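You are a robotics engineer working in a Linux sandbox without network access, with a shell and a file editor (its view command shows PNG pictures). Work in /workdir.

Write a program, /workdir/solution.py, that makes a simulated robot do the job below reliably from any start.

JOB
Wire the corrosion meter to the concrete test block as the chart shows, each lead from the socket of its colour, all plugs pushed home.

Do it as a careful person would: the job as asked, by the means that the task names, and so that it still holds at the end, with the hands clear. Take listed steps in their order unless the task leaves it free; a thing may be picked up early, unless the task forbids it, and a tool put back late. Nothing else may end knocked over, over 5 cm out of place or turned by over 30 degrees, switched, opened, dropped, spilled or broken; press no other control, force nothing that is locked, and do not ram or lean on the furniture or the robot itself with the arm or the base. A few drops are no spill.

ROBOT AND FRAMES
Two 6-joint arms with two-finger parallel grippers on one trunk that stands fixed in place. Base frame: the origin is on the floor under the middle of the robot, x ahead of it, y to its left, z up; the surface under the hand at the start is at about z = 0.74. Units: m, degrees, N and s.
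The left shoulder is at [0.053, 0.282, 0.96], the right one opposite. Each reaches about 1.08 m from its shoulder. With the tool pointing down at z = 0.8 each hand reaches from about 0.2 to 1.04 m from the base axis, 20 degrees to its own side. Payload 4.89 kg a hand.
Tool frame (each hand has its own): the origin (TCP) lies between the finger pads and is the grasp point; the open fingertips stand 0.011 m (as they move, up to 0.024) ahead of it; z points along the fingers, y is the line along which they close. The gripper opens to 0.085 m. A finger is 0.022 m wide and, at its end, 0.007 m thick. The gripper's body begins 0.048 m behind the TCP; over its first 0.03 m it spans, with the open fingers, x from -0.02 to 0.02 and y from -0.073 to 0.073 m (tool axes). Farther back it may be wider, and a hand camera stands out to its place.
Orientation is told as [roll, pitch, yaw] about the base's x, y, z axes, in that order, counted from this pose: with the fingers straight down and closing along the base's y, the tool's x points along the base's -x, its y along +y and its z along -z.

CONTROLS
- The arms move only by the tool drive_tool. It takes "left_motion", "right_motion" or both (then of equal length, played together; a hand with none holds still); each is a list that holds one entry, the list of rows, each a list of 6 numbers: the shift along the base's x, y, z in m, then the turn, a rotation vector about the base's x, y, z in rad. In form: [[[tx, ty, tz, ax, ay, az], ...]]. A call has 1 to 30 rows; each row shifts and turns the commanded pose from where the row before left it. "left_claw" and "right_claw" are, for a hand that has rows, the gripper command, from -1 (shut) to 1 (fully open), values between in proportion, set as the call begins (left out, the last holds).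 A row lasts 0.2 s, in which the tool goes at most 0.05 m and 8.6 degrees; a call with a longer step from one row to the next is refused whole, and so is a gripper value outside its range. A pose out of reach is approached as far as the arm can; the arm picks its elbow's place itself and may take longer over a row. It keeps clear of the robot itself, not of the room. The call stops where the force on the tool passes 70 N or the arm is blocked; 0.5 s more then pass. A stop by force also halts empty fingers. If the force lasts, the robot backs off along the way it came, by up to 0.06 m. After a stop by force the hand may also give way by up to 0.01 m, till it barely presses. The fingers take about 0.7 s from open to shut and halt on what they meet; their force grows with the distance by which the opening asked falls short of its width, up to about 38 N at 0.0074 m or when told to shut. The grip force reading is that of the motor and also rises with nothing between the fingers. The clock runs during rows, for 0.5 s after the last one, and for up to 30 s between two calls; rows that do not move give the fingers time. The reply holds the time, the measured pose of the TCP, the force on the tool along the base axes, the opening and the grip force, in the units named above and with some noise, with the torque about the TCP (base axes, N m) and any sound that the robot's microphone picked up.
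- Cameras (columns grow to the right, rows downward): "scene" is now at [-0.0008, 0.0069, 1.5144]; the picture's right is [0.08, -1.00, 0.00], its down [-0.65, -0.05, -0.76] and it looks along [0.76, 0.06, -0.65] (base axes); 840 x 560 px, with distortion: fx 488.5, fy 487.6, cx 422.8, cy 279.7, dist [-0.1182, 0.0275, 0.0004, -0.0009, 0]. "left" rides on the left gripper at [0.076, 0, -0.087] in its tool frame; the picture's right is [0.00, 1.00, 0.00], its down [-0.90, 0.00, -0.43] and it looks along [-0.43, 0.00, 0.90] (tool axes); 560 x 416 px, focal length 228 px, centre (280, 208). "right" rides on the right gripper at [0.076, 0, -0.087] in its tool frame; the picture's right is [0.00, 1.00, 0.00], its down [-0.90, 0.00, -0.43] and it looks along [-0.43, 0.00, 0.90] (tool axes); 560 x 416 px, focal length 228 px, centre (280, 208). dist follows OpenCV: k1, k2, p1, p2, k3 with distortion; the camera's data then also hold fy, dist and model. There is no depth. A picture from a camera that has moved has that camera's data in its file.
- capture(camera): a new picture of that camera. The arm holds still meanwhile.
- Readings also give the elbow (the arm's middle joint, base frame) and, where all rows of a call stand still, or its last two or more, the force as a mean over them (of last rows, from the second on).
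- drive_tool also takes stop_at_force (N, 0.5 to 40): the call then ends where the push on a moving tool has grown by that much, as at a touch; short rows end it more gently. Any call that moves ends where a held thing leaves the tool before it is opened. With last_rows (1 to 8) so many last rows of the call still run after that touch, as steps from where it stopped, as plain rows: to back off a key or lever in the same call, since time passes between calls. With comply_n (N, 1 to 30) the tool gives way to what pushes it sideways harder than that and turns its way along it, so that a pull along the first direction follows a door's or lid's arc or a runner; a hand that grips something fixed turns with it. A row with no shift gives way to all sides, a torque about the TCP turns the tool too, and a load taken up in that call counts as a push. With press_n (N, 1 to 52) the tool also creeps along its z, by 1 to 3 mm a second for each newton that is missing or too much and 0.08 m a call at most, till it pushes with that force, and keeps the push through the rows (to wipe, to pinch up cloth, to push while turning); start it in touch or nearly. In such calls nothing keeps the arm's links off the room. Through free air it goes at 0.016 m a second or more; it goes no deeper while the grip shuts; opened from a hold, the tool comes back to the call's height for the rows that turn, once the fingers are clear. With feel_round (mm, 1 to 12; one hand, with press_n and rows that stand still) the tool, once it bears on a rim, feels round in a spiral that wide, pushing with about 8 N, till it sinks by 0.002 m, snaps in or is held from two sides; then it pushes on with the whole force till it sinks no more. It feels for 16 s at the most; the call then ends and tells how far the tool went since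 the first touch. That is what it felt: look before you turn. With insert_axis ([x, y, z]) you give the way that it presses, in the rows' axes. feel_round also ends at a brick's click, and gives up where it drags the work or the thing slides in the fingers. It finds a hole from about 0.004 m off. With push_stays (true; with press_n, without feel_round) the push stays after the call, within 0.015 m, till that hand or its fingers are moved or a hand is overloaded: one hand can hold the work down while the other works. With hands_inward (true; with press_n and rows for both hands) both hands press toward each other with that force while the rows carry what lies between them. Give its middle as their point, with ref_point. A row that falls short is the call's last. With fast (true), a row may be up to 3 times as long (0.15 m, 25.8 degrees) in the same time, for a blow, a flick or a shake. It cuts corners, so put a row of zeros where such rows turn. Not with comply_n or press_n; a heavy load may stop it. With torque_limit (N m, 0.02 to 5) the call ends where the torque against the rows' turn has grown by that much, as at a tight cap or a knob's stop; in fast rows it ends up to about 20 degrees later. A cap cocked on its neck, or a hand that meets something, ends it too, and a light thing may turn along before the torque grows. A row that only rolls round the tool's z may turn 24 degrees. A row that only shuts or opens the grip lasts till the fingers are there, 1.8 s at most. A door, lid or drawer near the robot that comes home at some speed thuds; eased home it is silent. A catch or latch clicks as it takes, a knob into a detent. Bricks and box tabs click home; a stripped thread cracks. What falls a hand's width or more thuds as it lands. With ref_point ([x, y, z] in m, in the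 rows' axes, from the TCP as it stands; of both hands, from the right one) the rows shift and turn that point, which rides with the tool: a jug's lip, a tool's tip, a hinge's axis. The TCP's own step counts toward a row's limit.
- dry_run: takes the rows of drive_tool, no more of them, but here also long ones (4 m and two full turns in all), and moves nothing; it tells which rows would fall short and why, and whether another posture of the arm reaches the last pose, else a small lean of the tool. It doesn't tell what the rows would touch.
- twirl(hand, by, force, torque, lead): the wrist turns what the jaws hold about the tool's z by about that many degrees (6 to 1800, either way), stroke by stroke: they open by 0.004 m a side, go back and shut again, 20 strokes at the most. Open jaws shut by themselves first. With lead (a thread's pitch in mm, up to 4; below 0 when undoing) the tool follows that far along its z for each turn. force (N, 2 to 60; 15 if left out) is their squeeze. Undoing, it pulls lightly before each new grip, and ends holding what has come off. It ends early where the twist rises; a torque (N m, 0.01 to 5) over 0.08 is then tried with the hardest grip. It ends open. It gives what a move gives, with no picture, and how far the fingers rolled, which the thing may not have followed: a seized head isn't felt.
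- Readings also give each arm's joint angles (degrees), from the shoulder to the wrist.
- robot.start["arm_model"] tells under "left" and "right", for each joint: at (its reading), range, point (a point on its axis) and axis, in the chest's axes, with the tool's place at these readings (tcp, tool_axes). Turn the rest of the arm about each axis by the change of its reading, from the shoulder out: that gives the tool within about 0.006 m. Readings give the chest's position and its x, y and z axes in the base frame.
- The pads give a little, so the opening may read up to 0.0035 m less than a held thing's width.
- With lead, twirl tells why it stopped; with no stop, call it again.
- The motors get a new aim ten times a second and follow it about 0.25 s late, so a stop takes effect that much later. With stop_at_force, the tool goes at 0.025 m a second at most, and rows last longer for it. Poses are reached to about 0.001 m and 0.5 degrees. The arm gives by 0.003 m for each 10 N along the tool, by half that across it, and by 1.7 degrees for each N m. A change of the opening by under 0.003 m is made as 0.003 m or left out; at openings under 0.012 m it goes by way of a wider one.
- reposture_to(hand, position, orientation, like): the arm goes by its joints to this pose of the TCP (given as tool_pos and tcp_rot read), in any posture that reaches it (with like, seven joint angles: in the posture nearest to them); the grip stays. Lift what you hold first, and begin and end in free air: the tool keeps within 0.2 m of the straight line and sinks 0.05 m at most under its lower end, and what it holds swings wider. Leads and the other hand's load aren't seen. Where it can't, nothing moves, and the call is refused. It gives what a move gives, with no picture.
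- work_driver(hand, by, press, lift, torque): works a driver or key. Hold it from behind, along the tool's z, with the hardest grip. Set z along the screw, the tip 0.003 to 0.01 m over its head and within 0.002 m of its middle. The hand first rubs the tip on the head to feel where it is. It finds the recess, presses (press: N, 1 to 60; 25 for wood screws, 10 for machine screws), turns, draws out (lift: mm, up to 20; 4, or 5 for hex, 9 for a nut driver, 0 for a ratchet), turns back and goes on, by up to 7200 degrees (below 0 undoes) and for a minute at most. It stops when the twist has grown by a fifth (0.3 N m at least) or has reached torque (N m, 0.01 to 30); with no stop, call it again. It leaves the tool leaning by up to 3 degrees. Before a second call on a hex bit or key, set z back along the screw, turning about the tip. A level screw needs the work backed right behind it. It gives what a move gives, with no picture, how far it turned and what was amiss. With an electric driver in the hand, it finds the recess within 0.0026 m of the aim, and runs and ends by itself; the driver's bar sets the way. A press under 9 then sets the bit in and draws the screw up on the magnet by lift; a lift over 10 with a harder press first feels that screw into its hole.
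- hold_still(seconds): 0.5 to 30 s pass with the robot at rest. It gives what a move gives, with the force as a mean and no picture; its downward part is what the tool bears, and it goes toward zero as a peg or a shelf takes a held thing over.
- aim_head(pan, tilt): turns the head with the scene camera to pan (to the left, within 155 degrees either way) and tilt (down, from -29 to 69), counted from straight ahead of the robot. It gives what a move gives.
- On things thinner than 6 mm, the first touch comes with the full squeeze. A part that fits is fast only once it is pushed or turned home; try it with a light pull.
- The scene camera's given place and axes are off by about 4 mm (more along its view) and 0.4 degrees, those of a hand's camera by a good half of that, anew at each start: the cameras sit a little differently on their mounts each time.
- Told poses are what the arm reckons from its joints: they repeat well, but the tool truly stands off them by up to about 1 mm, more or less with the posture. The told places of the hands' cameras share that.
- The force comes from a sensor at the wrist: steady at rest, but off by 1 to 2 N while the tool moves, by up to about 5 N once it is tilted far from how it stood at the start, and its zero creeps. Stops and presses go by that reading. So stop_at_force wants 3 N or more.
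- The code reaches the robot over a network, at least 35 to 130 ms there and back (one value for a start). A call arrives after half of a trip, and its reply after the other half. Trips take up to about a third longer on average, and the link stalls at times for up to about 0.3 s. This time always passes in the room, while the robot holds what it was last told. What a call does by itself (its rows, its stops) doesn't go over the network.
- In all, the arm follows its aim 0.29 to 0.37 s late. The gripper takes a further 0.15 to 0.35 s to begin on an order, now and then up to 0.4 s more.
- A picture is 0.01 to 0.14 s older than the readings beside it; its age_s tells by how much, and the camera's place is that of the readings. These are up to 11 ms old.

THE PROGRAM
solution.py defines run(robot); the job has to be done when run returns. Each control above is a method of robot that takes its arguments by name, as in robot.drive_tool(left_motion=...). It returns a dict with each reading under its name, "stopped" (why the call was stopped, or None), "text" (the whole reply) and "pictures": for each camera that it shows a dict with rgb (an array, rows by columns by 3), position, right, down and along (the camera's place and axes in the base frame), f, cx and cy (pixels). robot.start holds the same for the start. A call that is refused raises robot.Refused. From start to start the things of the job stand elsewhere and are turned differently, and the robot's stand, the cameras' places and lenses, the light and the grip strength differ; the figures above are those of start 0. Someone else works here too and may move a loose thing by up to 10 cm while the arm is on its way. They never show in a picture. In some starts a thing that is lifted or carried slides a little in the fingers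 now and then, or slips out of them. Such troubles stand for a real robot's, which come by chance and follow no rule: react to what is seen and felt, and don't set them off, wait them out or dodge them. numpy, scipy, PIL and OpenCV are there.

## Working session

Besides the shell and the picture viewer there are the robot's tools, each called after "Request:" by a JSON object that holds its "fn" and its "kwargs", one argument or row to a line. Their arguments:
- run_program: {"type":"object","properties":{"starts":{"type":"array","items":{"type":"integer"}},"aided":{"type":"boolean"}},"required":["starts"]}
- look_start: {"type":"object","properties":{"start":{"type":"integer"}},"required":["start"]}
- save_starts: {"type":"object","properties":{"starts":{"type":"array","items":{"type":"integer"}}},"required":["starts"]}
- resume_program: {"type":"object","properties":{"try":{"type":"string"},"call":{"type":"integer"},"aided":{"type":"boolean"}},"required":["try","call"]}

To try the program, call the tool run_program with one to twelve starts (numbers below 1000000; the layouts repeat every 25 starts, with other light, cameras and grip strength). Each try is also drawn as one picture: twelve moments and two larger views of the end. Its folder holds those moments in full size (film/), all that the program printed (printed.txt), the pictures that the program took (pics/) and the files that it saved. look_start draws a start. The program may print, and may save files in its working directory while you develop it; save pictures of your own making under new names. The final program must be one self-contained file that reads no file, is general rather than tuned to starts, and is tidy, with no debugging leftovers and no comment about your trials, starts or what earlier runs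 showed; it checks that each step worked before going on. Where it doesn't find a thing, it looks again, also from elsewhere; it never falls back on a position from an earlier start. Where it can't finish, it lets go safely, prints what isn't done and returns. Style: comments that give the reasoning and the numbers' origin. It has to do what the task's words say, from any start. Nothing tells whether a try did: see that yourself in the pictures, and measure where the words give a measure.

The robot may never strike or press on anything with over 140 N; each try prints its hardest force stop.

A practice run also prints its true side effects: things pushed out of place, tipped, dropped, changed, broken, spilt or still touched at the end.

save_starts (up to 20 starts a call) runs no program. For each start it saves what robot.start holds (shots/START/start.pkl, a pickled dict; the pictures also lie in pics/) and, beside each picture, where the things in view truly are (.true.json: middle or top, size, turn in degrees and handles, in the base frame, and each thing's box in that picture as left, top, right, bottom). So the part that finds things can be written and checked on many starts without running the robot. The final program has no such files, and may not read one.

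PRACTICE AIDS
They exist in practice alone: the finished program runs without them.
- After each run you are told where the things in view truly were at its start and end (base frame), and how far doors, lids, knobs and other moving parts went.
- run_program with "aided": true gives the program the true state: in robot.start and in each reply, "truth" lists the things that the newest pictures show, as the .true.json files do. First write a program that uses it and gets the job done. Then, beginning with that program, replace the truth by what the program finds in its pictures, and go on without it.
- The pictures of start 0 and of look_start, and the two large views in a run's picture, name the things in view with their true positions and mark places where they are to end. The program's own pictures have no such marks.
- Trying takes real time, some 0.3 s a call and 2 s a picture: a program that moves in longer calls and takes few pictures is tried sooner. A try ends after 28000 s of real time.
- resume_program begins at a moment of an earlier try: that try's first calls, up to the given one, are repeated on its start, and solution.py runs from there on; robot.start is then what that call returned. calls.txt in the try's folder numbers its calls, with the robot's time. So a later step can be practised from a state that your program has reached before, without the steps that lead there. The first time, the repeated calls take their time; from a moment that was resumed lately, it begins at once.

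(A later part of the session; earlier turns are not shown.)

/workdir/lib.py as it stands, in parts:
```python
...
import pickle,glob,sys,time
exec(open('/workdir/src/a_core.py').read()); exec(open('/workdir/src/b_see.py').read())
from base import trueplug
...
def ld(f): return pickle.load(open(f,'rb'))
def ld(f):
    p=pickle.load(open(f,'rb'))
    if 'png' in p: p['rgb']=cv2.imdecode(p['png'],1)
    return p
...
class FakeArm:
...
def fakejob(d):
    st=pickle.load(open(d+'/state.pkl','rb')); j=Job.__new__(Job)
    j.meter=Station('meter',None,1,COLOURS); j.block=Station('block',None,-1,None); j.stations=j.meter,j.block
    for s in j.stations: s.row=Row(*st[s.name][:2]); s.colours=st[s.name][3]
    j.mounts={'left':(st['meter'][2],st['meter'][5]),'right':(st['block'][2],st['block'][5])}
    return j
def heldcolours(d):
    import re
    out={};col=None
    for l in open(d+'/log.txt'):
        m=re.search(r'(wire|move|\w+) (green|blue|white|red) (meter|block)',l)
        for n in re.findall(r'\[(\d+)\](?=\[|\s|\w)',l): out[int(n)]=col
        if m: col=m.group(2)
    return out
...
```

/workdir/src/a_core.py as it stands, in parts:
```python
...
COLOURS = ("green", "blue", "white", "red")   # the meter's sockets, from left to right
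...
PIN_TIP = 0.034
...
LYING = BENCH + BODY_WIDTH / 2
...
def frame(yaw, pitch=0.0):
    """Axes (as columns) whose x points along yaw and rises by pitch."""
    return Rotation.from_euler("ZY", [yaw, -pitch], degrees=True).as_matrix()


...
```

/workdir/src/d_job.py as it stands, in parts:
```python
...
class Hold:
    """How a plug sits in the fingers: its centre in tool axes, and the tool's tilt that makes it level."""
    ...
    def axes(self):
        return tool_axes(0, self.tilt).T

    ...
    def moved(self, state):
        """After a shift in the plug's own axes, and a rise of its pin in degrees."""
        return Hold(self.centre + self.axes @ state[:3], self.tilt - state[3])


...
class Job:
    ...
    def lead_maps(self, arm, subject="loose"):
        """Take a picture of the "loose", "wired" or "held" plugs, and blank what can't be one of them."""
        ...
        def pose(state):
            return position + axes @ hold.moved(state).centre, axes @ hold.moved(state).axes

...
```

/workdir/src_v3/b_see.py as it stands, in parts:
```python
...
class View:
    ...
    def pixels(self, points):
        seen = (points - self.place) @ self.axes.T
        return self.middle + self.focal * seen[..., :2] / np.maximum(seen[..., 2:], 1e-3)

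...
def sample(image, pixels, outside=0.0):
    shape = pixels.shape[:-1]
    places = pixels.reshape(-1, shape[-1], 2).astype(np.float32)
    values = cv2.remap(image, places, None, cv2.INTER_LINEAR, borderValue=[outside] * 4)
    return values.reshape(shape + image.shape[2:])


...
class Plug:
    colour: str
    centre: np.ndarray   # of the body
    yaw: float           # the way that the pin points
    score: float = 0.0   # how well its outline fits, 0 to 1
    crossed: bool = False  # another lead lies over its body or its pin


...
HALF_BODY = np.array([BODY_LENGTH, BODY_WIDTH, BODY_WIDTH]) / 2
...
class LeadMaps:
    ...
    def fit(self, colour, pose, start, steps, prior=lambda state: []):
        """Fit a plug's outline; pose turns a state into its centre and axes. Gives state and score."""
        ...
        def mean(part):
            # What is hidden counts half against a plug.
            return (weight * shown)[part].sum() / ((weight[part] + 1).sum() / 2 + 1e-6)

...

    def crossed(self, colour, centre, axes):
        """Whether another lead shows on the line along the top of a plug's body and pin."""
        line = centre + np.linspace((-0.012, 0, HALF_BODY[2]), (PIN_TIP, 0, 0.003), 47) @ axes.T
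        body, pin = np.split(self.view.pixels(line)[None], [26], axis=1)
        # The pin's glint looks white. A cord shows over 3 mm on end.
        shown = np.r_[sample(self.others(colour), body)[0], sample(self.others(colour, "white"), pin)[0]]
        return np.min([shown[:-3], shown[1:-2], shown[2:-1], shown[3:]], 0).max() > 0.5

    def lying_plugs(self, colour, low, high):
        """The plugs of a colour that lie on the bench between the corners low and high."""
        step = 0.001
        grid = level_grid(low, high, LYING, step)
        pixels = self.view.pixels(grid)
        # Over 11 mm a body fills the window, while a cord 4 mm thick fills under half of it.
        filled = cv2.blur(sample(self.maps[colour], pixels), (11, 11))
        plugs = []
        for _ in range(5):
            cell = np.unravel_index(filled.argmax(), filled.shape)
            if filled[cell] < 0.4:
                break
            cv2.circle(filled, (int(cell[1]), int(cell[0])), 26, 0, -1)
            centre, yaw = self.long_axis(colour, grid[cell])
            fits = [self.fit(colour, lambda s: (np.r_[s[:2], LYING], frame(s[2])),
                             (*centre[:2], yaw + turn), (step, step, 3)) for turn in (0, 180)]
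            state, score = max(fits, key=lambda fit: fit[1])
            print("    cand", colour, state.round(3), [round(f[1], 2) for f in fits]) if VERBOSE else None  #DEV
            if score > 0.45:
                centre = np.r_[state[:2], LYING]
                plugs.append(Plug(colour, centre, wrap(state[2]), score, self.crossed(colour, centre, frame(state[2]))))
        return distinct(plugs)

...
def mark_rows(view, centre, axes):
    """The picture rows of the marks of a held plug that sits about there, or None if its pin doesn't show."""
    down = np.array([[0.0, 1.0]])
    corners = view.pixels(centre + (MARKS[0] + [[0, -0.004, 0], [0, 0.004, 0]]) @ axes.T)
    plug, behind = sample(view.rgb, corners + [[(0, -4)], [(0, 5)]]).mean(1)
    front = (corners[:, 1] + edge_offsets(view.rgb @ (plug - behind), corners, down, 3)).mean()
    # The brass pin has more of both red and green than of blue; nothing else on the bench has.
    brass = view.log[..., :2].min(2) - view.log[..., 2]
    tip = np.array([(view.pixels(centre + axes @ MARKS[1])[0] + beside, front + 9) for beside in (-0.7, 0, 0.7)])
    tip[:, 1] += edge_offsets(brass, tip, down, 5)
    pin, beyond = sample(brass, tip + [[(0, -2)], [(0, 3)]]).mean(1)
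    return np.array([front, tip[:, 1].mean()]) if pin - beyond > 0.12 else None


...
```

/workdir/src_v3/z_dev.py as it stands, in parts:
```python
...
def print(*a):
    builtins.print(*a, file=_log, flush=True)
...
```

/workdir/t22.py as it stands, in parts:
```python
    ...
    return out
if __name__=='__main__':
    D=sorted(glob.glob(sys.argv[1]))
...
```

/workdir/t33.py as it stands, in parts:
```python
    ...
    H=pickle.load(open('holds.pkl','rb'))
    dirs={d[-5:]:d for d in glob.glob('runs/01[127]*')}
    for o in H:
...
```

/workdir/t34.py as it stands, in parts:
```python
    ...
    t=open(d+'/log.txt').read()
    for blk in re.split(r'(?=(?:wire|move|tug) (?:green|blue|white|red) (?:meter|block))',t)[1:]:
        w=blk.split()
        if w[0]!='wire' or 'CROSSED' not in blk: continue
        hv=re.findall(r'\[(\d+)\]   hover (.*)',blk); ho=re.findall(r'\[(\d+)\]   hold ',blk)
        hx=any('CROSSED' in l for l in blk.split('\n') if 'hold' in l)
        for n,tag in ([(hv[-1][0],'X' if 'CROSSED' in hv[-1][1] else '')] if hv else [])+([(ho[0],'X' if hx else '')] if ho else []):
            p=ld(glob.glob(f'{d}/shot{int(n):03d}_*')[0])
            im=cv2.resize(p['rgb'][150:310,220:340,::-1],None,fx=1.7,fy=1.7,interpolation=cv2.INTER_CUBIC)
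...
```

View /workdir/v/a.png

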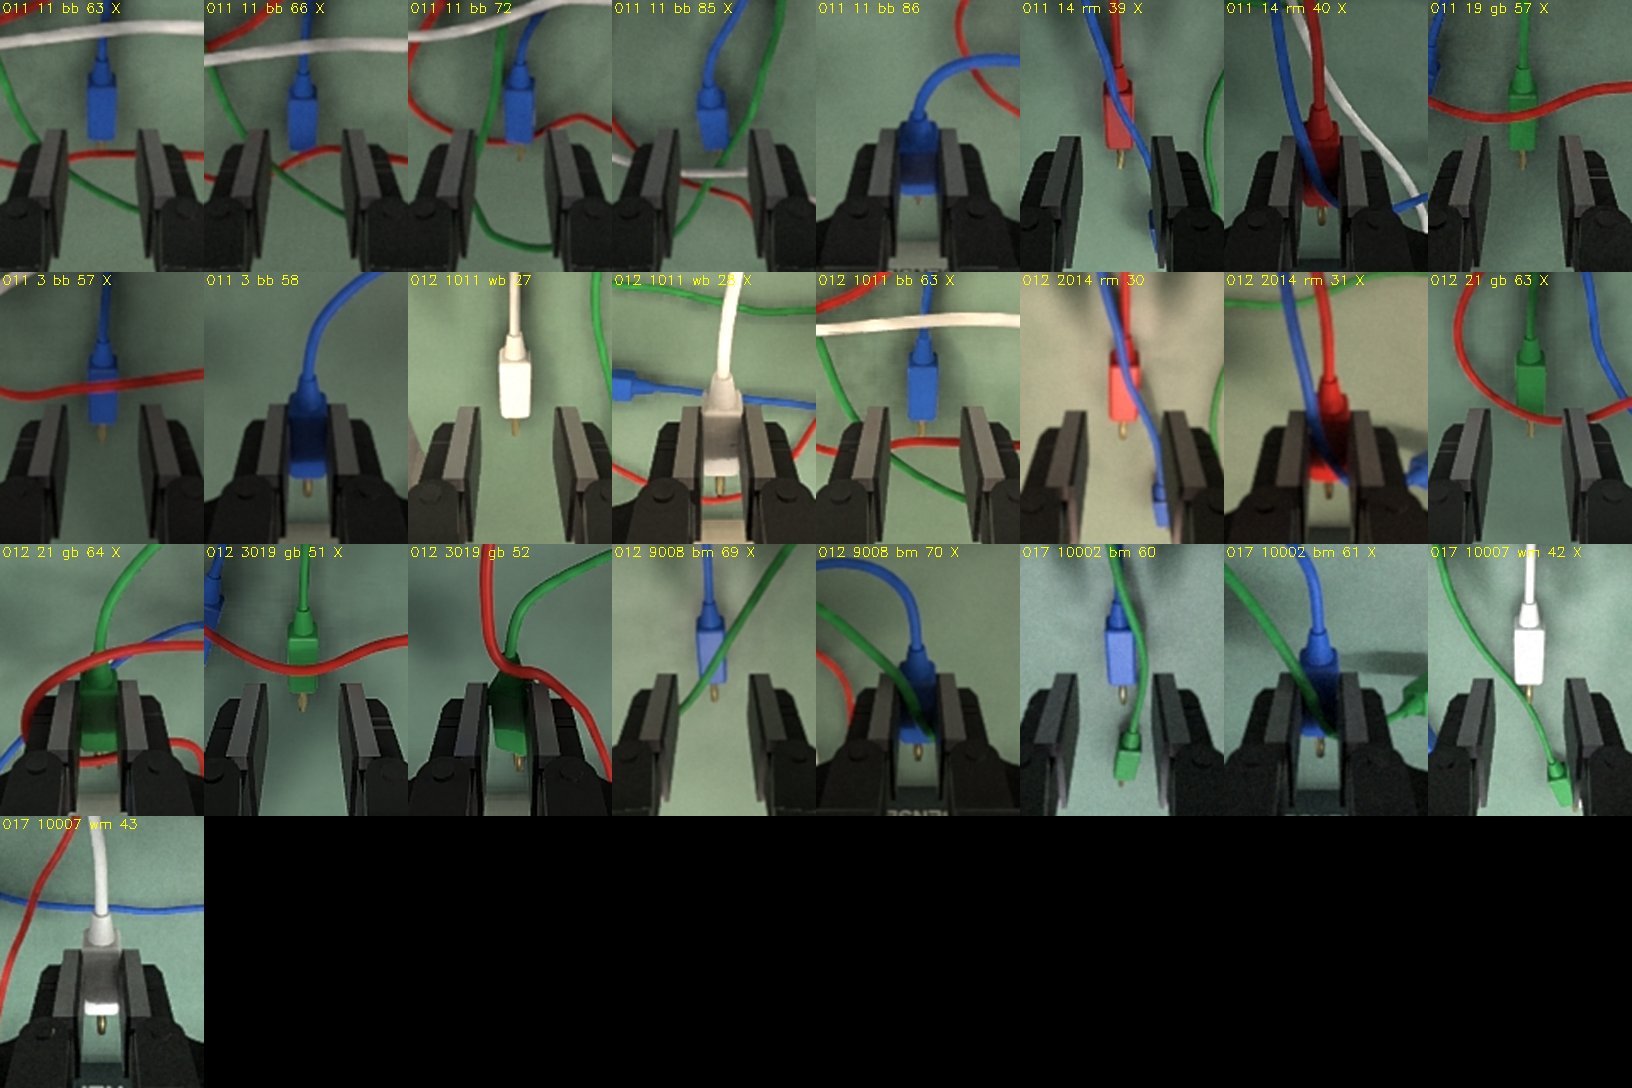

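```bash
cd /workdir && python3 - <<'EOF'
p='src/b_see.py'; s=open(p).read()
def rep(a,b,cnt=1):
    global s
    assert s.count(a)>=1, a
    s=s.replace(a,b,cnt)
def between(a,b,new):
    global s
    i=s.index(a); j=s.index(b,i)
    s=s[:i]+new+s[j:]
between('    def crossed(','    def lying_plugs','''    def covering(self, colour, centre, axes):
        """The colour of another lead that shows on top of a plug's body or pin, if there is one."""
        def shown(other, start, end):
            # A cord shows over 3 mm on end.
            line = np.linspace(start, end, round(1000 * (end[0] - start[0])) + 1)
            values = sample(self.maps[other], self.view.pixels(centre + line @ axes.T)[None])[0]
            return np.min([values[:-3], values[1:-2], values[2:-1], values[3:]], 0).max()

        top = HALF_BODY[2]
        body = [((-0.012, y, top), (0.014, y, top)) for y in (-0.0045, 0, 0.0045)]
        pin = [((0.014, 0, top), (PIN_TIP, 0, 0.003))]
        # The pin's glint looks white.
        strength, other = max((shown(other, *line), other) for other in COLOURS if other != colour
                              for line in (body if other == "white" else body + pin))
        self.last_cover = strength  #DEV
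        return other if strength > 0.5 else None

''')
rep('''    crossed: bool = False  # another lead lies over its body or its pin''','''    under: str = None    # the colour of a lead that lies over its body or its pin''')
rep('self.crossed(colour, centre, frame(state[2]))','self.covering(colour, centre, frame(state[2]))')
rep('''    # The brass pin has more of both red and green than of blue; nothing else on the bench has.
    brass = view.log[..., :2].min(2) - view.log[..., 2]
''','''    # The brass pin has more of both red and green than of blue, or it is dark where it mirrors a panel.
    darkness = (np.log(behind + 8).mean() - view.log.mean(2)).clip(0, 0.4)
    brass = view.log[..., :2].min(2) - view.log[..., 2] + darkness
''')
open(p,'w').write(s)
EOF
cat > t35.py <<'EOF'
from lib import *
import re
from multiprocessing import Pool
def one(d):
    out=[]
    t=open(d+'/log.txt').read(); j=fakejob(d)
    for blk in re.split(r'(?=(?:wire|move|tug) (?:green|blue|white|red) (?:meter|block))',t)[1:]:
        w=blk.split(); col=w[1]
        for n,xy,yaw in re.findall(r'\[(\d+)\]   hover \[([^\]]*)\] (\S+)',blk):
            p=ld(glob.glob(f'{d}/shot{int(n):03d}_*')[0]); maps=j.lead_maps(FakeArm(p,j.mounts[p['side']]))
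            c=np.r_[np.array(xy.split(),float),LYING]; o=maps.covering(col,c,frame(float(yaw)))
            out.append((d,int(n),'hov',col,o,maps.last_cover,maps.view.pixels(c)))
        for n in re.findall(r'\[(\d+)\]   hold ',blk):
            p=ld(glob.glob(f'{d}/shot{int(n):03d}_*')[0]); arm=FakeArm(p,j.mounts[p['side']]); maps=j.lead_maps(arm,'held'); t_,R=arm.pose
            hold=Hold(np.array([-0.0068,0,0.0253]),13); pose=lambda s:(t_+R@hold.moved(s).centre,R@hold.moved(s).axes)
            spread=np.array([0.003,0.001,0.0015,5])
            rough,score=maps.fit(col,pose,np.zeros(4),spread,lambda s:1.5*s/spread)
            o=maps.covering(col,*pose(rough)); out.append((d,int(n),'hold',col,o,maps.last_cover,maps.view.pixels(pose(rough)[0])))
    return out
if __name__=='__main__':
    O=sum(Pool(2).map(one,sorted(glob.glob('runs/01[127]*'))),[]); pickle.dump(O,open('cover.pkl','wb'))
    for k in ('hov','hold'): print(k,np.histogram([o[5] for o in O if o[2]==k],[0,.1,.2,.3,.4,.5,.7,1.01])[0])
    ims=[]
    for d,n,k,col,o,st,px in sorted([o for o in O if o[5]>0.25],key=lambda o:(o[2],-o[5])):
        p=ld(glob.glob(f'{d}/shot{n:03d}_*')[0])
        im=cv2.resize(cv2.getRectSubPix(p['rgb'][...,::-1].copy(),(90,110),(float(px[0]),float(px[1]))),None,fx=1.8,fy=1.8,interpolation=cv2.INTER_CUBIC)
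        cv2.putText(im,f'{d.split("start")[1]} {n} {col[0]}<{(o or "-")[0]} {st:.2f}',(2,12),0,0.42,(0,255,255),1); ims.append(im)
    while len(ims)%10: ims.append(ims[0]*0)
    cv2.imwrite('v/a.png',np.vstack([np.hstack(ims[i:i+10]) for i in range(0,len(ims),10)]))
EOF
OMP_NUM_THREADS=1 python3 t35.py
```

```text
hov [347   2   1   3   0   1  14]
hold [246   6   0   0   0   0   7]
```

View /workdir/v/a.png

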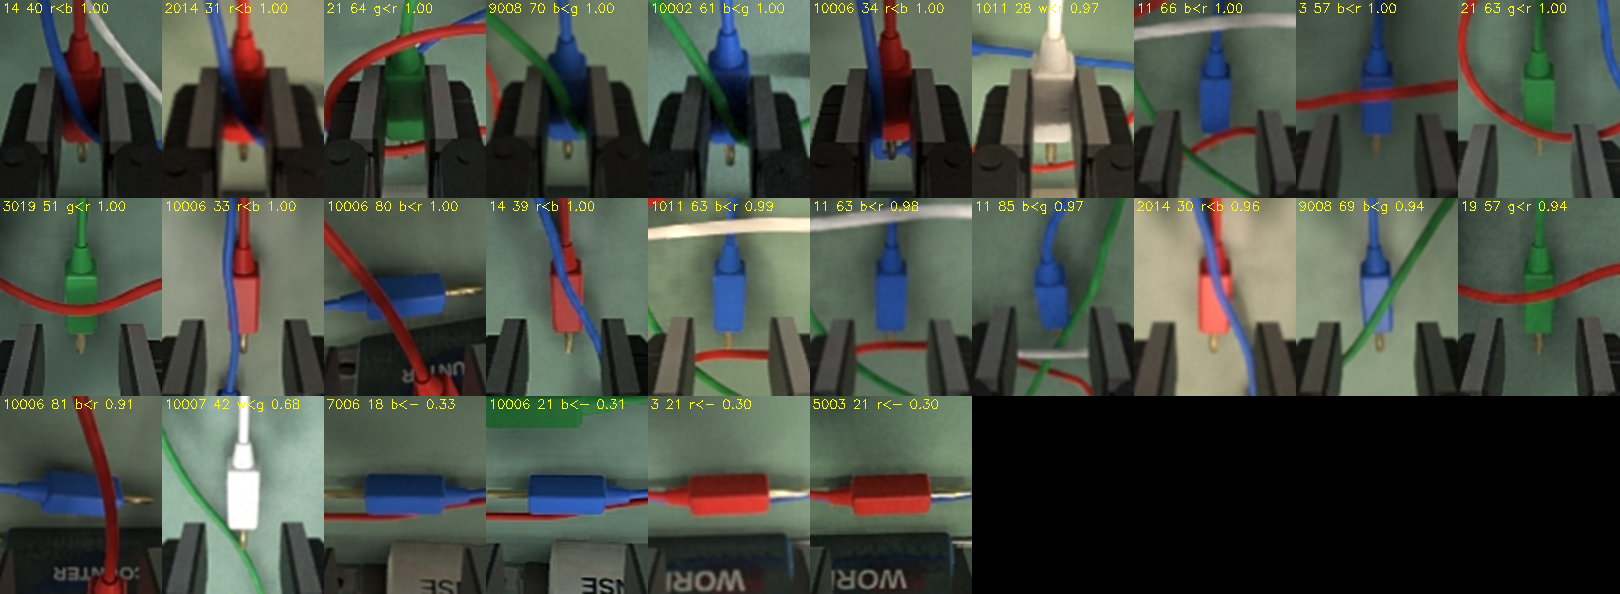

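```bash
cd /workdir && cat build.sh && wc -l src/*.py && cat src/a_core.py src/c_arm.py
```

```text
#!/bin/bash
cd /workdir
if [ "$1" = final ]; then cat src/[a-d]_*.py | grep -v '#DEV' > solution.py; else cat src/[a-d]_*.py src/z_dev.py > solution.py; fi
python3 -c "import ast;ast.parse(open('/workdir/solution.py').read())" && wc -l solution.py
   84 src/a_core.py
  386 src/b_see.py
  114 src/c_arm.py
  642 src/d_job.py
   35 src/z_dev.py
 1261 total
"""Wire the corrosion meter to the concrete test block as the chart shows.

The left hand serves the meter and the right hand the block. Only the hand cameras are
used: they see the small parts from near by, and the arms never block them.
Lengths are in m, angles in degrees and forces in N.
"""
from collections import Counter
from dataclasses import dataclass
from itertools import permutations, product

import cv2
import numpy as np
from scipy.optimize import least_squares
from scipy.spatial.transform import Rotation
from scipy.special import expit

UP = np.array([0.0, 0.0, 1.0])

# The bench and the two panels. The sizes of all parts are measured from pictures of them.
BENCH = 0.74            # height of the bench top
BENCH_FRONT = 0.25      # from the panels' faces to the bench's front edge
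SOCKET_HEIGHT = 0.05    # above the bench
SOCKET_PITCH = 0.05
DISC_RADIUS = 0.0125    # of the coloured disc round a socket
CASE = np.array([[0.0, -0.125, -SOCKET_HEIGHT], [0.15, 0.125, 0.062]])  # either device, from its row's middle
BENCH_TOP = np.array([[0.004 - BENCH_FRONT, -0.8, -SOCKET_HEIGHT - 0.001], [0.1, 0.5, -SOCKET_HEIGHT]])  # from the meter's
COLOURS = ("green", "blue", "white", "red")   # the meter's sockets, from left to right

# The chart's four terminal dots, and the piece of each line that rises straight from its dot.
CHART_HEIGHT = 0.158
CHART_PITCH = 0.084
CHART_DOT = 0.011
CHART_STUB = (0.016, 0.018, 0.020)

# A plug, along its axis from the middle of its square body.
BODY_LENGTH = 0.032
BODY_WIDTH = 0.013
PIN_TIP = 0.034
RELIEF_END = -0.026
CORD_WIDTH = 0.004
SQUEEZED_CORD = 0.0025  # as the opening reads, since cord and pads give
LYING = BENCH + BODY_WIDTH / 2
WIRED_PLUG = np.array([[-0.043, -0.012, -SOCKET_HEIGHT], [0.0, 0.012, 0.008]])  # with the room under it, from its socket

# The gripper.
OPEN = 0.085
FINGERTIP = 0.0235      # ahead of the TCP while the fingers are nearly shut
FINGER_WIDTH = 0.022
FINGER_THICKNESS = 0.007


def unit(vectors):
    return vectors / np.linalg.norm(vectors, axis=-1, keepdims=True)


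def distance(point, other):
    return np.linalg.norm(point - other, axis=-1)


def heading(yaw):
    return np.array([np.cos(np.radians(yaw)), np.sin(np.radians(yaw)), 0.0])


def wrap(angle):
    return (angle + 180) % 360 - 180


def frame(yaw, pitch=0.0):
    """Axes (as columns) whose x points along yaw and rises by pitch."""
    return Rotation.from_euler("ZY", [yaw, -pitch], degrees=True).as_matrix()


FINGERS_DOWN = np.diag([-1.0, 1.0, -1.0])


def tool_axes(yaw, tilt):
    """The tool facing along yaw, its camera behind it and its fingers tilted forward."""
    return frame(yaw, tilt) @ FINGERS_DOWN


def box_corners(low, high):
    return np.array(np.meshgrid(*zip(low, high))).reshape(3, -1).T


# ---------------------------------------------------------------- arms

STILL = [0.0] * 6
TOUCHED = "lies on the row's line"   # in the reply of a move that stop_at_force has ended
TURN_LEVER = 0.29       # weighs a turn against a shift: 8 degrees count as 0.04 m, each 80 to 93 % of a row's limit
SNAG = 8                # dragging a free lead takes under 3 N, and the force reading is off by up to 2 N


class Unfinished(Exception):
    """The job can't go on."""


class Arm:
    """One arm with its gripper and camera. Rows are steps from the commanded pose, which aim follows."""

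    def __init__(self, robot, side):
        self.robot, self.side, self.reply = robot, side, robot.start
        self.aim = position, axes = self.pose
        self.camera = (robot.start["pictures"][side]["position"] - position) @ axes
        self.mount = np.zeros(6)
        self.snapped = False

    @property
    def pose(self):
        turn = Rotation.from_euler("xyz", self.reply[f"{self.side}_tcp_rot"], degrees=True)
        return np.array(self.reply[f"{self.side}_tool_pos"]), turn.as_matrix() @ FINGERS_DOWN

    @property
    def width(self):
        return self.reply[f"{self.side}_width"]

    @property
    def force(self):
        return np.array(self.reply[f"{self.side}_wrist_force"])

    def holds(self, width):
        """Whether the fingers stand that far apart; a cord caught beside a plug adds 2 mm or more."""
        return abs(self.width - width) < 0.0018

    def at(self, position, axes, distance, angle):
        reached, reached_axes = self.pose
        turn = Rotation.from_matrix(axes @ reached_axes.T).magnitude()
        return np.linalg.norm(reached - position) < distance and np.degrees(turn) < angle

    def drive(self, rows, opening=None, **options):
        if opening is not None:
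            options[f"{self.side}_claw"] = 2 * min(opening / OPEN, 1) - 1
        self.reply = self.robot.drive_tool(**{f"{self.side}_motion": [rows]}, **options)
        self.snapped |= "heard: snap" in self.reply["text"]

    def grip(self, opening):
        self.drive([STILL], opening)

    def way_to(self, position, axes):
        """The shift and the turn from the aim to a pose, both in m."""
        turn = Rotation.from_matrix(axes @ self.aim[1].T).as_rotvec()
        return np.array([position - self.aim[0], TURN_LEVER * turn])

    def move(self, position, axes=None, step=0.04, **options):
        """Go straight to a pose; False if the arm was stopped or fell short."""
        start, start_axes = self.aim
        axes = start_axes if axes is None else axes
        way = self.way_to(position, axes)
        shift, turn = way[0], way[1] / TURN_LEVER
        # A call has 30 rows at most, and the last one lets the arm settle.
        count = int(np.clip(np.ceil(np.linalg.norm(way, axis=1).max() / step), 1, 29))
        self.drive([(np.r_[shift, turn] / count).tolist()] * count + [STILL], **options)
        stopped = self.reply["stopped"] or ""
        if TOUCHED in stopped and way.any():
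            # After a touch the commanded pose lies on the same line, as far along as the tool got.
            share = np.clip(np.vdot(self.way_to(*self.pose), way) / np.vdot(way, way), 0, 1)
            self.aim = start + share * shift, Rotation.from_rotvec(share * turn).as_matrix() @ start_axes
            return False
        arrived = not stopped and "out of reach" not in self.reply["text"] and self.at(position, axes, 0.006, 5)
        # A touch also turns the commanded pose by as much as the wrist gave. That shows once the
        # load is off, as the arm then stands within 1 mm and 0.5 degrees of it.
        drifted = np.linalg.norm(self.force) < 5 and not self.at(position, axes, 0.0015, 0.6)
        self.aim = (position, axes) if arrived and not drifted else self.pose
        return arrived

    def shift(self, by, **options):
        return self.move(self.aim[0] + by, **options)

    def carry(self, position, axes=None, **options):
        """Move among the leads; stops as soon as a cord pulls."""
        return self.move(position, axes, step=0.015, stop_at_force=SNAG, **options)

    def withdraw(self, position, axes=None, **options):
        """Take the empty hand away from the leads, shedding a cord that hooks on a finger."""
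        axes = self.aim[1] if axes is None else axes
        for _ in range(8):
            if self.carry(position, axes, **options) or TOUCHED not in (self.reply["stopped"] or ""):
                return
            print(f"   HOOK {self.pose[0].round(3)} {self.force}")  #DEV
            # The cord lies round the finger, on the ledge over its pad, and drops off once the hand goes
            # the way that it pulls. Mostly that is backward, since the fingers are tilted forward.
            way = (self.force + self.aim[1][:, 0]) * (1, 1, 0)
            self.carry(self.aim[0] + 0.07 * unit(way))
        raise Unfinished(f"a cord is caught on the {self.side} hand")

    def move_exactly(self, position, axes, **options):
        """Move, then take out what is left between the commanded and the measured pose."""
        if self.move(position, axes, **options) and not self.at(position, axes, 0.0005, 0.4):
            self.aim = self.pose
            self.move(position, axes)

    def look(self):
        picture = self.robot.capture(camera=self.side)["pictures"][self.side]
        # The camera's told place and the tool's differ by up to 1 mm with the posture. Reckoned
        # from the tool, whatever is seen lies in the same frame as the hand that is to reach it.
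        position, axes = self.pose
        return View({**picture, "position": position + axes @ self.camera}, self.mount)
```

```bash
cd /workdir && cat src/d_job.py | head -420
```

```text
# ---------------------------------------------------------------- grips

TILT = 13               # of the tool over a level plug: keeps the gripper's body clear of the panels
LIFT = 0.07             # takes a held plug over the wired ones and their cords
TRAVEL = BENCH + 0.17   # TCP height at which the whole hand clears both devices

# Openings that leave about 5 mm a side round a plug's width, its length and a cord.
SIDE_OPENING = 0.024
END_OPENING = 0.040
CORD_OPENING = 0.016


def hand_corners(opening):
    """Points on the outside of the hand, in tool axes: fingertips, knuckles, body, wrist and camera."""
    return np.vstack([box_corners((-x, -y, z), (x, y, z)) + (shift, 0, 0) for x, y, z, shift in (
        (FINGER_WIDTH / 2, opening / 2 + FINGER_THICKNESS, FINGERTIP, 0), (0.02, 0.048, -0.025, 0),
        (0.02, 0.073, -0.048, 0), (0.04, 0.06, -0.085, 0), (0.025, 0.025, -0.075, 0.08))])


def grip_from_above(point, yaw, gap):
    """Tool pose over a point, facing along yaw, with the fingers' lowest corners gap above the bench."""
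    axes = tool_axes(yaw, TILT)
    tips = np.r_[point[:2], BENCH + gap + FINGER_WIDTH / 2 * np.sin(np.radians(TILT))]
    return tips - FINGERTIP * axes[:, 2], axes


def side_grip(plug):
    """Takes a plug by its sides, a little behind its middle and just above any cord that lies beside it."""
    return grip_from_above(plug.centre - 0.003 * heading(plug.yaw), plug.yaw, CORD_WIDTH + 0.0005)


def end_grip(plug, yaw):
    """Pinches the body end to end, with the fingertips 3.8 mm above the axis of its pin and its cord.

    The hand faces along yaw with its thin side and leans back, so it fits right before a panel.
    """
    axes = tool_axes(yaw, 30)
    return plug.centre + axes @ (0.0045, 0, -FINGERTIP - 0.0038), axes


@dataclass
class Hold:
    """How a plug sits in the fingers: its centre in tool axes, and the tool's tilt that makes it level."""
    centre: np.ndarray
    tilt: float

    @property
    def axes(self):
        return tool_axes(0, self.tilt).T

    @property
    def tip(self):
        return self.centre + PIN_TIP * self.axes[:, 0]

    def moved(self, state):
        """After a shift in the plug's own axes, and a rise of its pin in degrees."""
        return Hold(self.centre + self.axes @ state[:3], self.tilt - state[3])


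# ---------------------------------------------------------------- the job

HOME_GAP = 0.002        # between plug and panel: three times the error with which it is seen
ROOM = 0.04             # outward of its socket, a plug lies clear of the next cord, which bulges out by up to 0.08
ROUNDS = 48             # six steps for each plug; one that lies free takes a single step

# Shifts of the cameras from their places of rest: ahead, outward and up.
VIEWPOINTS = (0, 0, 0), (-0.04, -0.12, 0), (0.03, 0.08, -0.02)


class Station:
    """A device, the arm that serves it, and the colour that each of its sockets is to get."""

    def __init__(self, name, arm, outward, tints):
        self.name, self.arm, self.outward, self.tints = name, arm, outward, tints
        self.row = None
        self.colours = COLOURS
        self.pushed = Counter()   # how often each colour's plug was pushed in
        self.wired = {}           # for each plug last seen in its socket, how far it stood off the panel

    def socket(self, colour):
        return self.row.disc(self.colours.index(colour))

    def waiting(self):
        """The colours that are still to be plugged in, from the inner socket outward."""
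        return [colour for colour in self.colours[::-self.outward] if colour not in self.wired]

    def outward_of_socket(self, plug):
        return (plug.centre - self.socket(plug.colour)) @ heading(self.row.yaw + 90 * self.outward)

    def obstacles(self):
        """The boxes, in the row's axes, that the hand has to keep out of."""
        return [CASE] + [WIRED_PLUG + self.row.local(self.socket(colour)) for colour in self.wired]

    def find(self):
        """Find the row of sockets, and calibrate the camera on it."""
        for x, y in ((0.71, 0.0), (0.66, 0.08), (0.76, -0.08)):
            self.arm.move(np.array([x, y + 0.2 * self.outward - 0.07, BENCH + 0.26]), tool_axes(0, 12), opening=OPEN)
            row, contrast = find_row(self.arm.look(), self.tints, SOCKET_HEIGHT, SOCKET_PITCH, DISC_RADIUS, (0.6, 1.05))
            if contrast < 0.33:
                continue
            views = []
            for offset, yaw, tilt in (((-0.08, -0.05, 0.09), 35, 40), ((-0.08, 0, 0.07), 0, 50), ((-0.08, 0.05, 0.09), -35, 40),
                                      ((-0.055, 0.05, 0.04), 0, TILT), ((-0.055, -0.05, 0.04), 0, TILT)):
                self.arm.move(row.centre + frame(row.yaw) @ offset, tool_axes(row.yaw + yaw, tilt))
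                views.append(self.arm.look())
            row, mount, misfit = calibrate(views, self.tints, row)
            print(self.name, row.centre.round(4), round(row.yaw, 2), (mount * 1e3).round(1), round(misfit, 2))  #DEV
            self.arm.shift((-0.03, 0, 0.1))
            if misfit < 0.6:
                self.row, self.arm.mount = row, mount
                return
        raise Unfinished(f"the {self.name}'s sockets weren't found")

    def rise(self):
        position = self.arm.aim[0]
        if position[2] < TRAVEL - 0.005:
            self.arm.withdraw(np.r_[position[:2], TRAVEL])

    def rest(self, offset=(0, 0, 0)):
        """Open the hand high over its side of the bench, from where the camera sees the loose plugs."""
        self.rise()
        above = np.array([-0.094, 0.09 * self.outward, 0.19]) + np.multiply(offset, (1, self.outward, 1))
        position = self.row.centre + frame(self.row.yaw) @ above
        if np.linalg.norm(position - self.arm.aim[0]) > 0.001:
            self.arm.withdraw(position, tool_axes(self.row.yaw, 0), opening=OPEN)

    def leave(self):
        """Open the fingers where they are, then take the hand back from the work."""
        self.arm.grip(self.arm.width + 0.01)
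        if self.row:
            self.rest((-0.1, 0, 0.08))


class Job:
    def __init__(self, robot):
        self.meter = Station("meter", Arm(robot, "left"), 1, COLOURS)
        self.block = Station("block", Arm(robot, "right"), -1, ("grey",) * 4)
        self.stations = self.meter, self.block
        self.setbacks = Counter()   # failed attempts, by station and colour
        self.stuck = Counter()      # the same, since that plug was last drawn elsewhere
        self.moves = Counter()      # how often that plug was laid elsewhere
        self.overview = {}          # the newest maps from each station's place of rest

    def open_ends(self, colour):
        return [station for station in self.stations if colour not in station.wired]

    def open_sockets(self):
        return [(station, colour) for colour in COLOURS for station in self.open_ends(colour)]

    # ---- looking

    def read_chart(self):
        arm, row = self.meter.arm, self.meter.row
        arm.move(row.centre + (-0.06, -0.1, 0.2), tool_axes(0, 40))
        for offset in ((0, -0.1, 0.27), (0.02, -0.06, 0.25), (-0.02, -0.14, 0.29)):
            arm.move(row.centre + offset)
            colours = read_chart(arm.look(), row.centre[0])
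            if colours:
                self.block.colours = colours
                return
        raise Unfinished("the chart couldn't be read")

    def lead_maps(self, arm, subject="loose"):
        """Take a picture of the "loose", "wired" or "held" plugs, and blank what can't be one of them."""
        view = arm.look()
        position, axes = arm.pose
        hand = np.zeros(view.rgb.shape[:2], bool)
        cases, wired = hand.copy(), hand.copy()
        hand[340:] = True   # the gripper's body
        for side in (1, -1):
            inner, outer = side * (arm.width / 2 - 0.0005), side * (arm.width / 2 + 0.012)
            hand |= view.shows_box(position, axes, (-0.012, inner, -0.06), (0.012, outer, FINGERTIP + 0.001))
            hand |= view.shows_box(position, axes, (-0.02, outer, -0.07), (0.02, side * 0.09, 0.002))
        for station in self.stations:
            turn = frame(station.row.yaw)
            cases |= view.shows_box(station.row.centre, turn, CASE[0] - 0.001, CASE[1] + 0.001)
            for colour in station.wired:
                wired |= view.shows_box(station.socket(colour), turn, (-0.043, -0.008, -0.008), (0, 0.008, 0.008))
        row = self.meter.row
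        bench = view.shows_box(row.centre, frame(row.yaw), *BENCH_TOP) & ~(hand | cases | wired)
        if subject == "held":
            bench[200:, 250:310] = False   # between the fingers
        hidden = {"loose": ~bench, "wired": hand | cases, "held": np.zeros_like(hand)}[subject]
        return LeadMaps(view, hidden, bench)

    def survey(self, offset):
        """The loose plugs, by the station that each is to go to and its colour."""
        sightings = []
        for station in self.stations:
            station.rest(offset)
            maps = self.overview[station] = self.lead_maps(station.arm)
            reach = np.sort([-0.25 * station.outward, 0.42 * station.outward])
            low, high = station.row.centre[:2] + (-BENCH_FRONT, reach[0]), station.row.centre[:2] + (0.09, reach[1])
            sightings += [plug for colour in COLOURS if self.open_ends(colour) for plug in maps.lying_plugs(colour, low, high)]
        middle = (self.meter.row.centre[1] + self.block.row.centre[1]) / 2
        loose = {}
        for colour in COLOURS:
            ends = self.open_ends(colour)
            plugs = [plug for plug in distinct(sightings) if plug.colour == colour and plug.score > 0.55][:len(ends)]
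            plugs.sort(key=lambda plug: -plug.centre[1])
            if len(plugs) < len(ends):
                ends = [station for station in ends if plugs and (plugs[0].centre[1] - middle) * station.outward > 0]
            loose.update({(station, colour): plug for station, plug in zip(ends, plugs)})
        return loose

    def see_hold(self, arm, colour, hold):
        """Where the plug now sits in the fingers, or None if it isn't seen there."""
        maps = self.lead_maps(arm, "held")
        position, axes = arm.pose

        def pose(state):
            return position + axes @ hold.moved(state).centre, axes @ hold.moved(state).axes

        spread = np.array([0.003, 0.001, 0.0015, 5])
        rough, score = maps.fit(colour, pose, np.zeros(4), spread, lambda state: 1.5 * state / spread)
        if score < 0.2:
            print(f"   hold {(rough * (1e3, 1e3, 1e3, 1)).round(1)} s{score:.2f} lost")  #DEV
            return None
        # Sideways the outline is sure, and it takes out the camera's error, as the socket's place shares it.
        sideways = rough * (0, 1, 0, 0)
        rows = mark_rows(maps.view, *pose(rough))
        if rows is None:
            print(f"   hold {(rough * (1e3, 1e3, 1e3, 1)).round(1)} s{score:.2f} no pin")  #DEV
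            state = rough
        else:
            # The body hides more of the pin as that dips, 0.5 px a degree; a row is good to 0.4 px.
            def misfit(state):
                centre, turn = pose(state)
                return np.r_[(maps.view.pixels(centre + MARKS @ turn.T)[:, 1] - rows) / 0.4, (state - sideways) / spread]

            state = least_squares(misfit, rough, x_scale=spread).x
        # A plug that lay flat and stayed put is known better from the grip than from this picture.
        moved = abs(state[3]) > 3.5 or np.linalg.norm(state[[0, 2]]) > 0.003
        print(f"   hold {(rough * (1e3, 1e3, 1e3, 1)).round(1)} {(state * (1e3, 1e3, 1e3, 1)).round(1)} s{score:.2f} {'MOVED' if moved else ''} {'CROSSED' if maps.crossed(colour, *pose(state)) else ''}")  #DEV
        return hold.moved(state if moved else sideways)

    def see_wired(self, station):
        """Note which of the pushed plugs sit in their sockets, and how far each stands off the panel."""
        row, turn = station.row, frame(station.row.yaw)
        station.wired = {}
        station.rise()
        # From here the camera, which trails the fingers, looks straight down along the panel.
        for side in (0.02, 0.07, -0.02):
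            above = 0.02, side * station.outward, TRAVEL - row.centre[2]
            station.arm.withdraw(row.centre + turn @ above, tool_axes(row.yaw, 0))
            maps = self.lead_maps(station.arm, "wired")
            for colour in station.pushed.keys() - station.wired.keys():
                home = station.socket(colour) - turn[:, 0] * BODY_LENGTH / 2
                state, score = maps.fit(colour, lambda s: (home + turn @ (-s[0], s[1], 0), turn), (0, 0), 0.001)
                print(f"   gap {colour} {(state * 1e3).round(1)} s{score:.2f}")  #DEV
                if score > 0.4:
                    station.wired[colour] = state[0]
            if len(station.wired) == len(station.pushed):
                return

    # ---- planning

    def clearance(self, pose, opening):
        """The least distance from the hand to a device or a wired plug; below 0 where it would reach into one."""
        position, axes = pose
        points = position + hand_corners(opening) @ axes.T
        return min(np.maximum(low - station.row.local(points), station.row.local(points) - high).max(1).min()
                   for station in self.stations for low, high in station.obstacles())

    def can_take(self, plug, margin=0.008):
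        """Whether the side grip fits, and the wrist, which turns by 175 degrees either way, can face along it."""
        return self.clearance(side_grip(plug), SIDE_OPENING) > margin and abs(plug.yaw) < 150

    def clutter(self, plug):
        """The share of the bench round a plug that other leads take up."""
        patch = plug.centre + level_grid((-0.03, -0.014), (0.036, 0.014), 0, 0.002) @ frame(plug.yaw).T
        return max((sample(maps.others(plug.colour), maps.view.pixels(patch)) > 0.5).mean() for maps in self.overview.values())

    def misplaced(self, station, plug):
        """Whether a plug lies where it can't be taken, or where a cord that is wired before it would bury it."""
        endangered = plug.colour != station.waiting()[0] and station.outward_of_socket(plug) < ROOM
        return not self.can_take(plug) or endangered and self.moves[station, plug.colour] < 2

    def urgency(self, station, colour, plug):
        """Lower goes first: misplaced plugs, then the sockets from the inside outward, the sides in turn.

        In that order no plug has to be fetched from under a wired cord, or be carried round one.
        A plug that isn't seen waits for the other side's; after three setbacks it lets the next one pass.
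        """
        if plug and self.misplaced(station, plug):
            rank = -2 if self.can_take(plug) else -1.5
        else:
            rank = station.waiting().index(colour) + 0.1 * len(station.wired) + 0.4 * (plug is None)
        return rank + 0.4 * self.setbacks[station, colour]

    def free_place(self, station, plug, pose, others):
        """The hand's pose that lays a plug, held in that pose, where it is clear of other leads and easy to take."""
        row, (position, axes) = station.row, pose
        outward = heading(row.yaw + 90 * station.outward)
        # The plug is to point away from its cord, and a little toward the panel, where the hand has most room.
        turn = np.clip(wrap(row.yaw + 80 * station.outward - plug.yaw), -45, 45)
        nearest = max(ROOM + 0.015, station.outward_of_socket(plug) - 0.04)
        best, best_cost = None, np.inf
        for back, out in product(np.arange(0.04, BENCH_FRONT - 0.045, 0.01), nearest + np.arange(4) * 0.02):
            centre = np.r_[(station.socket(plug.colour) - back * heading(row.yaw) + out * outward)[:2], LYING]
            place = Plug(plug.colour, centre, wrap(plug.yaw + turn))
            down = centre + frame(turn) @ (position - plug.centre), frame(turn) @ axes
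            if not self.can_take(place, 0.025) or self.clearance(down, END_OPENING) < 0.01:
                continue
            # The fingers need 0.065 to the next plug along this one and 0.035 beside it,
            # and the trailing cord shouldn't come to lie on a plug.
            trail = np.linspace(centre, plug.centre - 0.15 * outward, 20)
            crowding = sum(0.5 * max(0, 1 - np.hypot(*((other.centre - centre) @ frame(place.yaw))[:2] / (0.065, 0.035)))
                           + 4 * max(0, 0.02 - distance(other.centre, trail).min()) for other in others)
            # Going along the panel is cheaper than going across the other leads.
            cost = np.abs(row.local(centre) - row.local(plug.centre)) @ (1.5, 0.5, 0) + self.clutter(place) + crowding
            if cost < best_cost:
                best, best_cost = down, cost
        return best

    # ---- handling

    def hover(self, station, pose, opening):
        """Bring the open hand 40 mm over a grip, and 10 mm short of it; False if it doesn't get there."""
        arm, (position, axes) = station.arm, pose
        above = position + 0.04 * UP - 0.01 * unit(axes[:, 2] * (1, 1, 0))
        if np.linalg.norm(above - arm.aim[0]) > 0.03:
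            for other in self.stations:
                if other is not station and abs(other.arm.aim[0][1] - above[1]) < 0.25:
                    other.rest((0, 0.08, 0))
            station.rise()
            arm.move(np.r_[above[:2], TRAVEL], axes, opening=opening)
        return arm.move(above, axes)

    def approach(self, station, plug, grip, opening):
        """Hover over a plug till a near look agrees with the hand's place; gives the plug as last seen."""
        for _ in range(4):
            if self.clearance(grip(plug), opening) < 0 or not self.hover(station, grip(plug), opening):
                return None
            # The search is wide, as the plug may have been moved since it was seen.
            seen = self.lead_maps(station.arm).lying_plugs(plug.colour, plug.centre[:2] - 0.12, plug.centre[:2] + 0.12)
            if not seen:
                return None
            now = min(seen, key=lambda other: np.linalg.norm(other.centre - plug.centre) - 0.1 * other.score)
            print(f"   hover {now.centre[:2].round(4)} {now.yaw:.0f} s{now.score:.2f} {'CROSSED' if now.crossed else ''}")  #DEV
            if np.linalg.norm(now.centre - plug.centre) < 0.01 and abs(wrap(now.yaw - plug.yaw)) < 15:
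                return now
            plug = now
        return None

    def close_on(self, arm, pose, opening, width):
        """Bring the open fingers round something that wide and shut them; backs off if that fails."""
        hover, (position, axes) = arm.aim, pose
        arm.move(position - 0.018 * axes[:, 2], axes)
        arm.move(position, axes, step=0.005, stop_at_force=6)
        short = (position - arm.pose[0]) @ axes[:, 2]
        if short < 0.003:
            arm.grip(0)
            print(f"   short {short:.4f} width {arm.width}")  #DEV
            if arm.holds(width):
                return True
            arm.grip(opening)
        else:  #DEV
            print(f"   short {short:.4f}")  #DEV
        arm.move(*hover)
        return False

    def move_away(self, station, plug, others):
        """Carry a plug to a free place, by its sides if they can be reached and else by its ends."""
        arm, inward = station.arm, station.row.yaw
        facing = plug.yaw - 90 * np.sign(wrap(plug.yaw - inward))

        def by_ends(plug):
            yaw = facing + wrap(2 * (plug.yaw + 90 - facing)) / 2
            # Where a finger would meet the panel, the hand turns square to it by up to 8 degrees,
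            # which the plug follows as the fingers shut; what is still missing it stays back.
            for most in (0, 4, 8):
                position, axes = end_grip(plug, yaw - np.clip(wrap(yaw - inward), -most, most))
                missing = 0.002 - self.clearance((position, axes), END_OPENING)
                if missing < 0:
                    break
            return position - np.clip(missing, 0, 0.004) * heading(inward), axes

        if self.can_take(plug):
            grip, opening, width = side_grip, SIDE_OPENING, BODY_WIDTH
        else:
            grip, opening, width = by_ends, END_OPENING, BODY_LENGTH
        plug = self.approach(station, plug, grip, opening)
        place = plug and self.free_place(station, plug, grip(plug), others)
        if not place or not self.close_on(arm, grip(plug), opening, width):
            return False
        (position, axes), (down, down_axes) = arm.aim, place
        print(f"   to {down.round(3)}")  #DEV
        carried = arm.carry(position - 0.02 * axes[:, 2]) and arm.carry(down + 0.02 * UP, down_axes)
        print(f"   SNAG {arm.force}") if not carried else None  #DEV
        arm.move(np.r_[arm.aim[0][:2], down[2] + 0.001], step=0.005, stop_at_force=4)
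        arm.grip(opening)
        return carried

    def take_cord(self, colour, end):
        """Grip a lead by its cord, as near to that end as there is room; gives the arm and the place."""
        row = self.meter.row

        def grip(spot):
            point, yaw = spot
            yaws = [facing for facing in (wrap(yaw), wrap(yaw + 180)) if abs(facing) < 130]
            poses = [grip_from_above(point, facing, 0.0005) for facing in yaws]
            return max(poses, key=lambda pose: self.clearance(pose, CORD_OPENING))

        # For about 0.16 m from a wired plug the cord hangs in the air, where it can't be ranged.
        anchors = [station.socket(colour) for station in self.stations if colour in station.wired]
        spots = [spot for maps in self.overview.values() for spot in maps.cord_spots(colour)
                 if self.clearance(grip(spot), CORD_OPENING) > 0.012 and row.local(spot[0])[0] > 0.015 - BENCH_FRONT
                 and distance(spot[0], end) > 0.05 and all(distance(spot[0], anchor) > 0.16 for anchor in anchors)]
        for _ in range(3):
            if not spots:
                break
            spot = min(spots, key=lambda other: distance(other[0], end))
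            print(f"   spot {spot[0].round(3)} {spot[1]:.0f} end {end.round(3)} of {len(spots)}")  #DEV
            spots = [other for other in spots if distance(other[0], spot[0]) > 0.04]
            station = min(self.stations, key=lambda other: abs(other.row.centre[1] - spot[0][1]))
            position, axes = grip(spot)
            if not self.hover(station, (position, axes), CORD_OPENING):
                continue
            # Only a cord that lies on the bench shows at the same place from here too.
```

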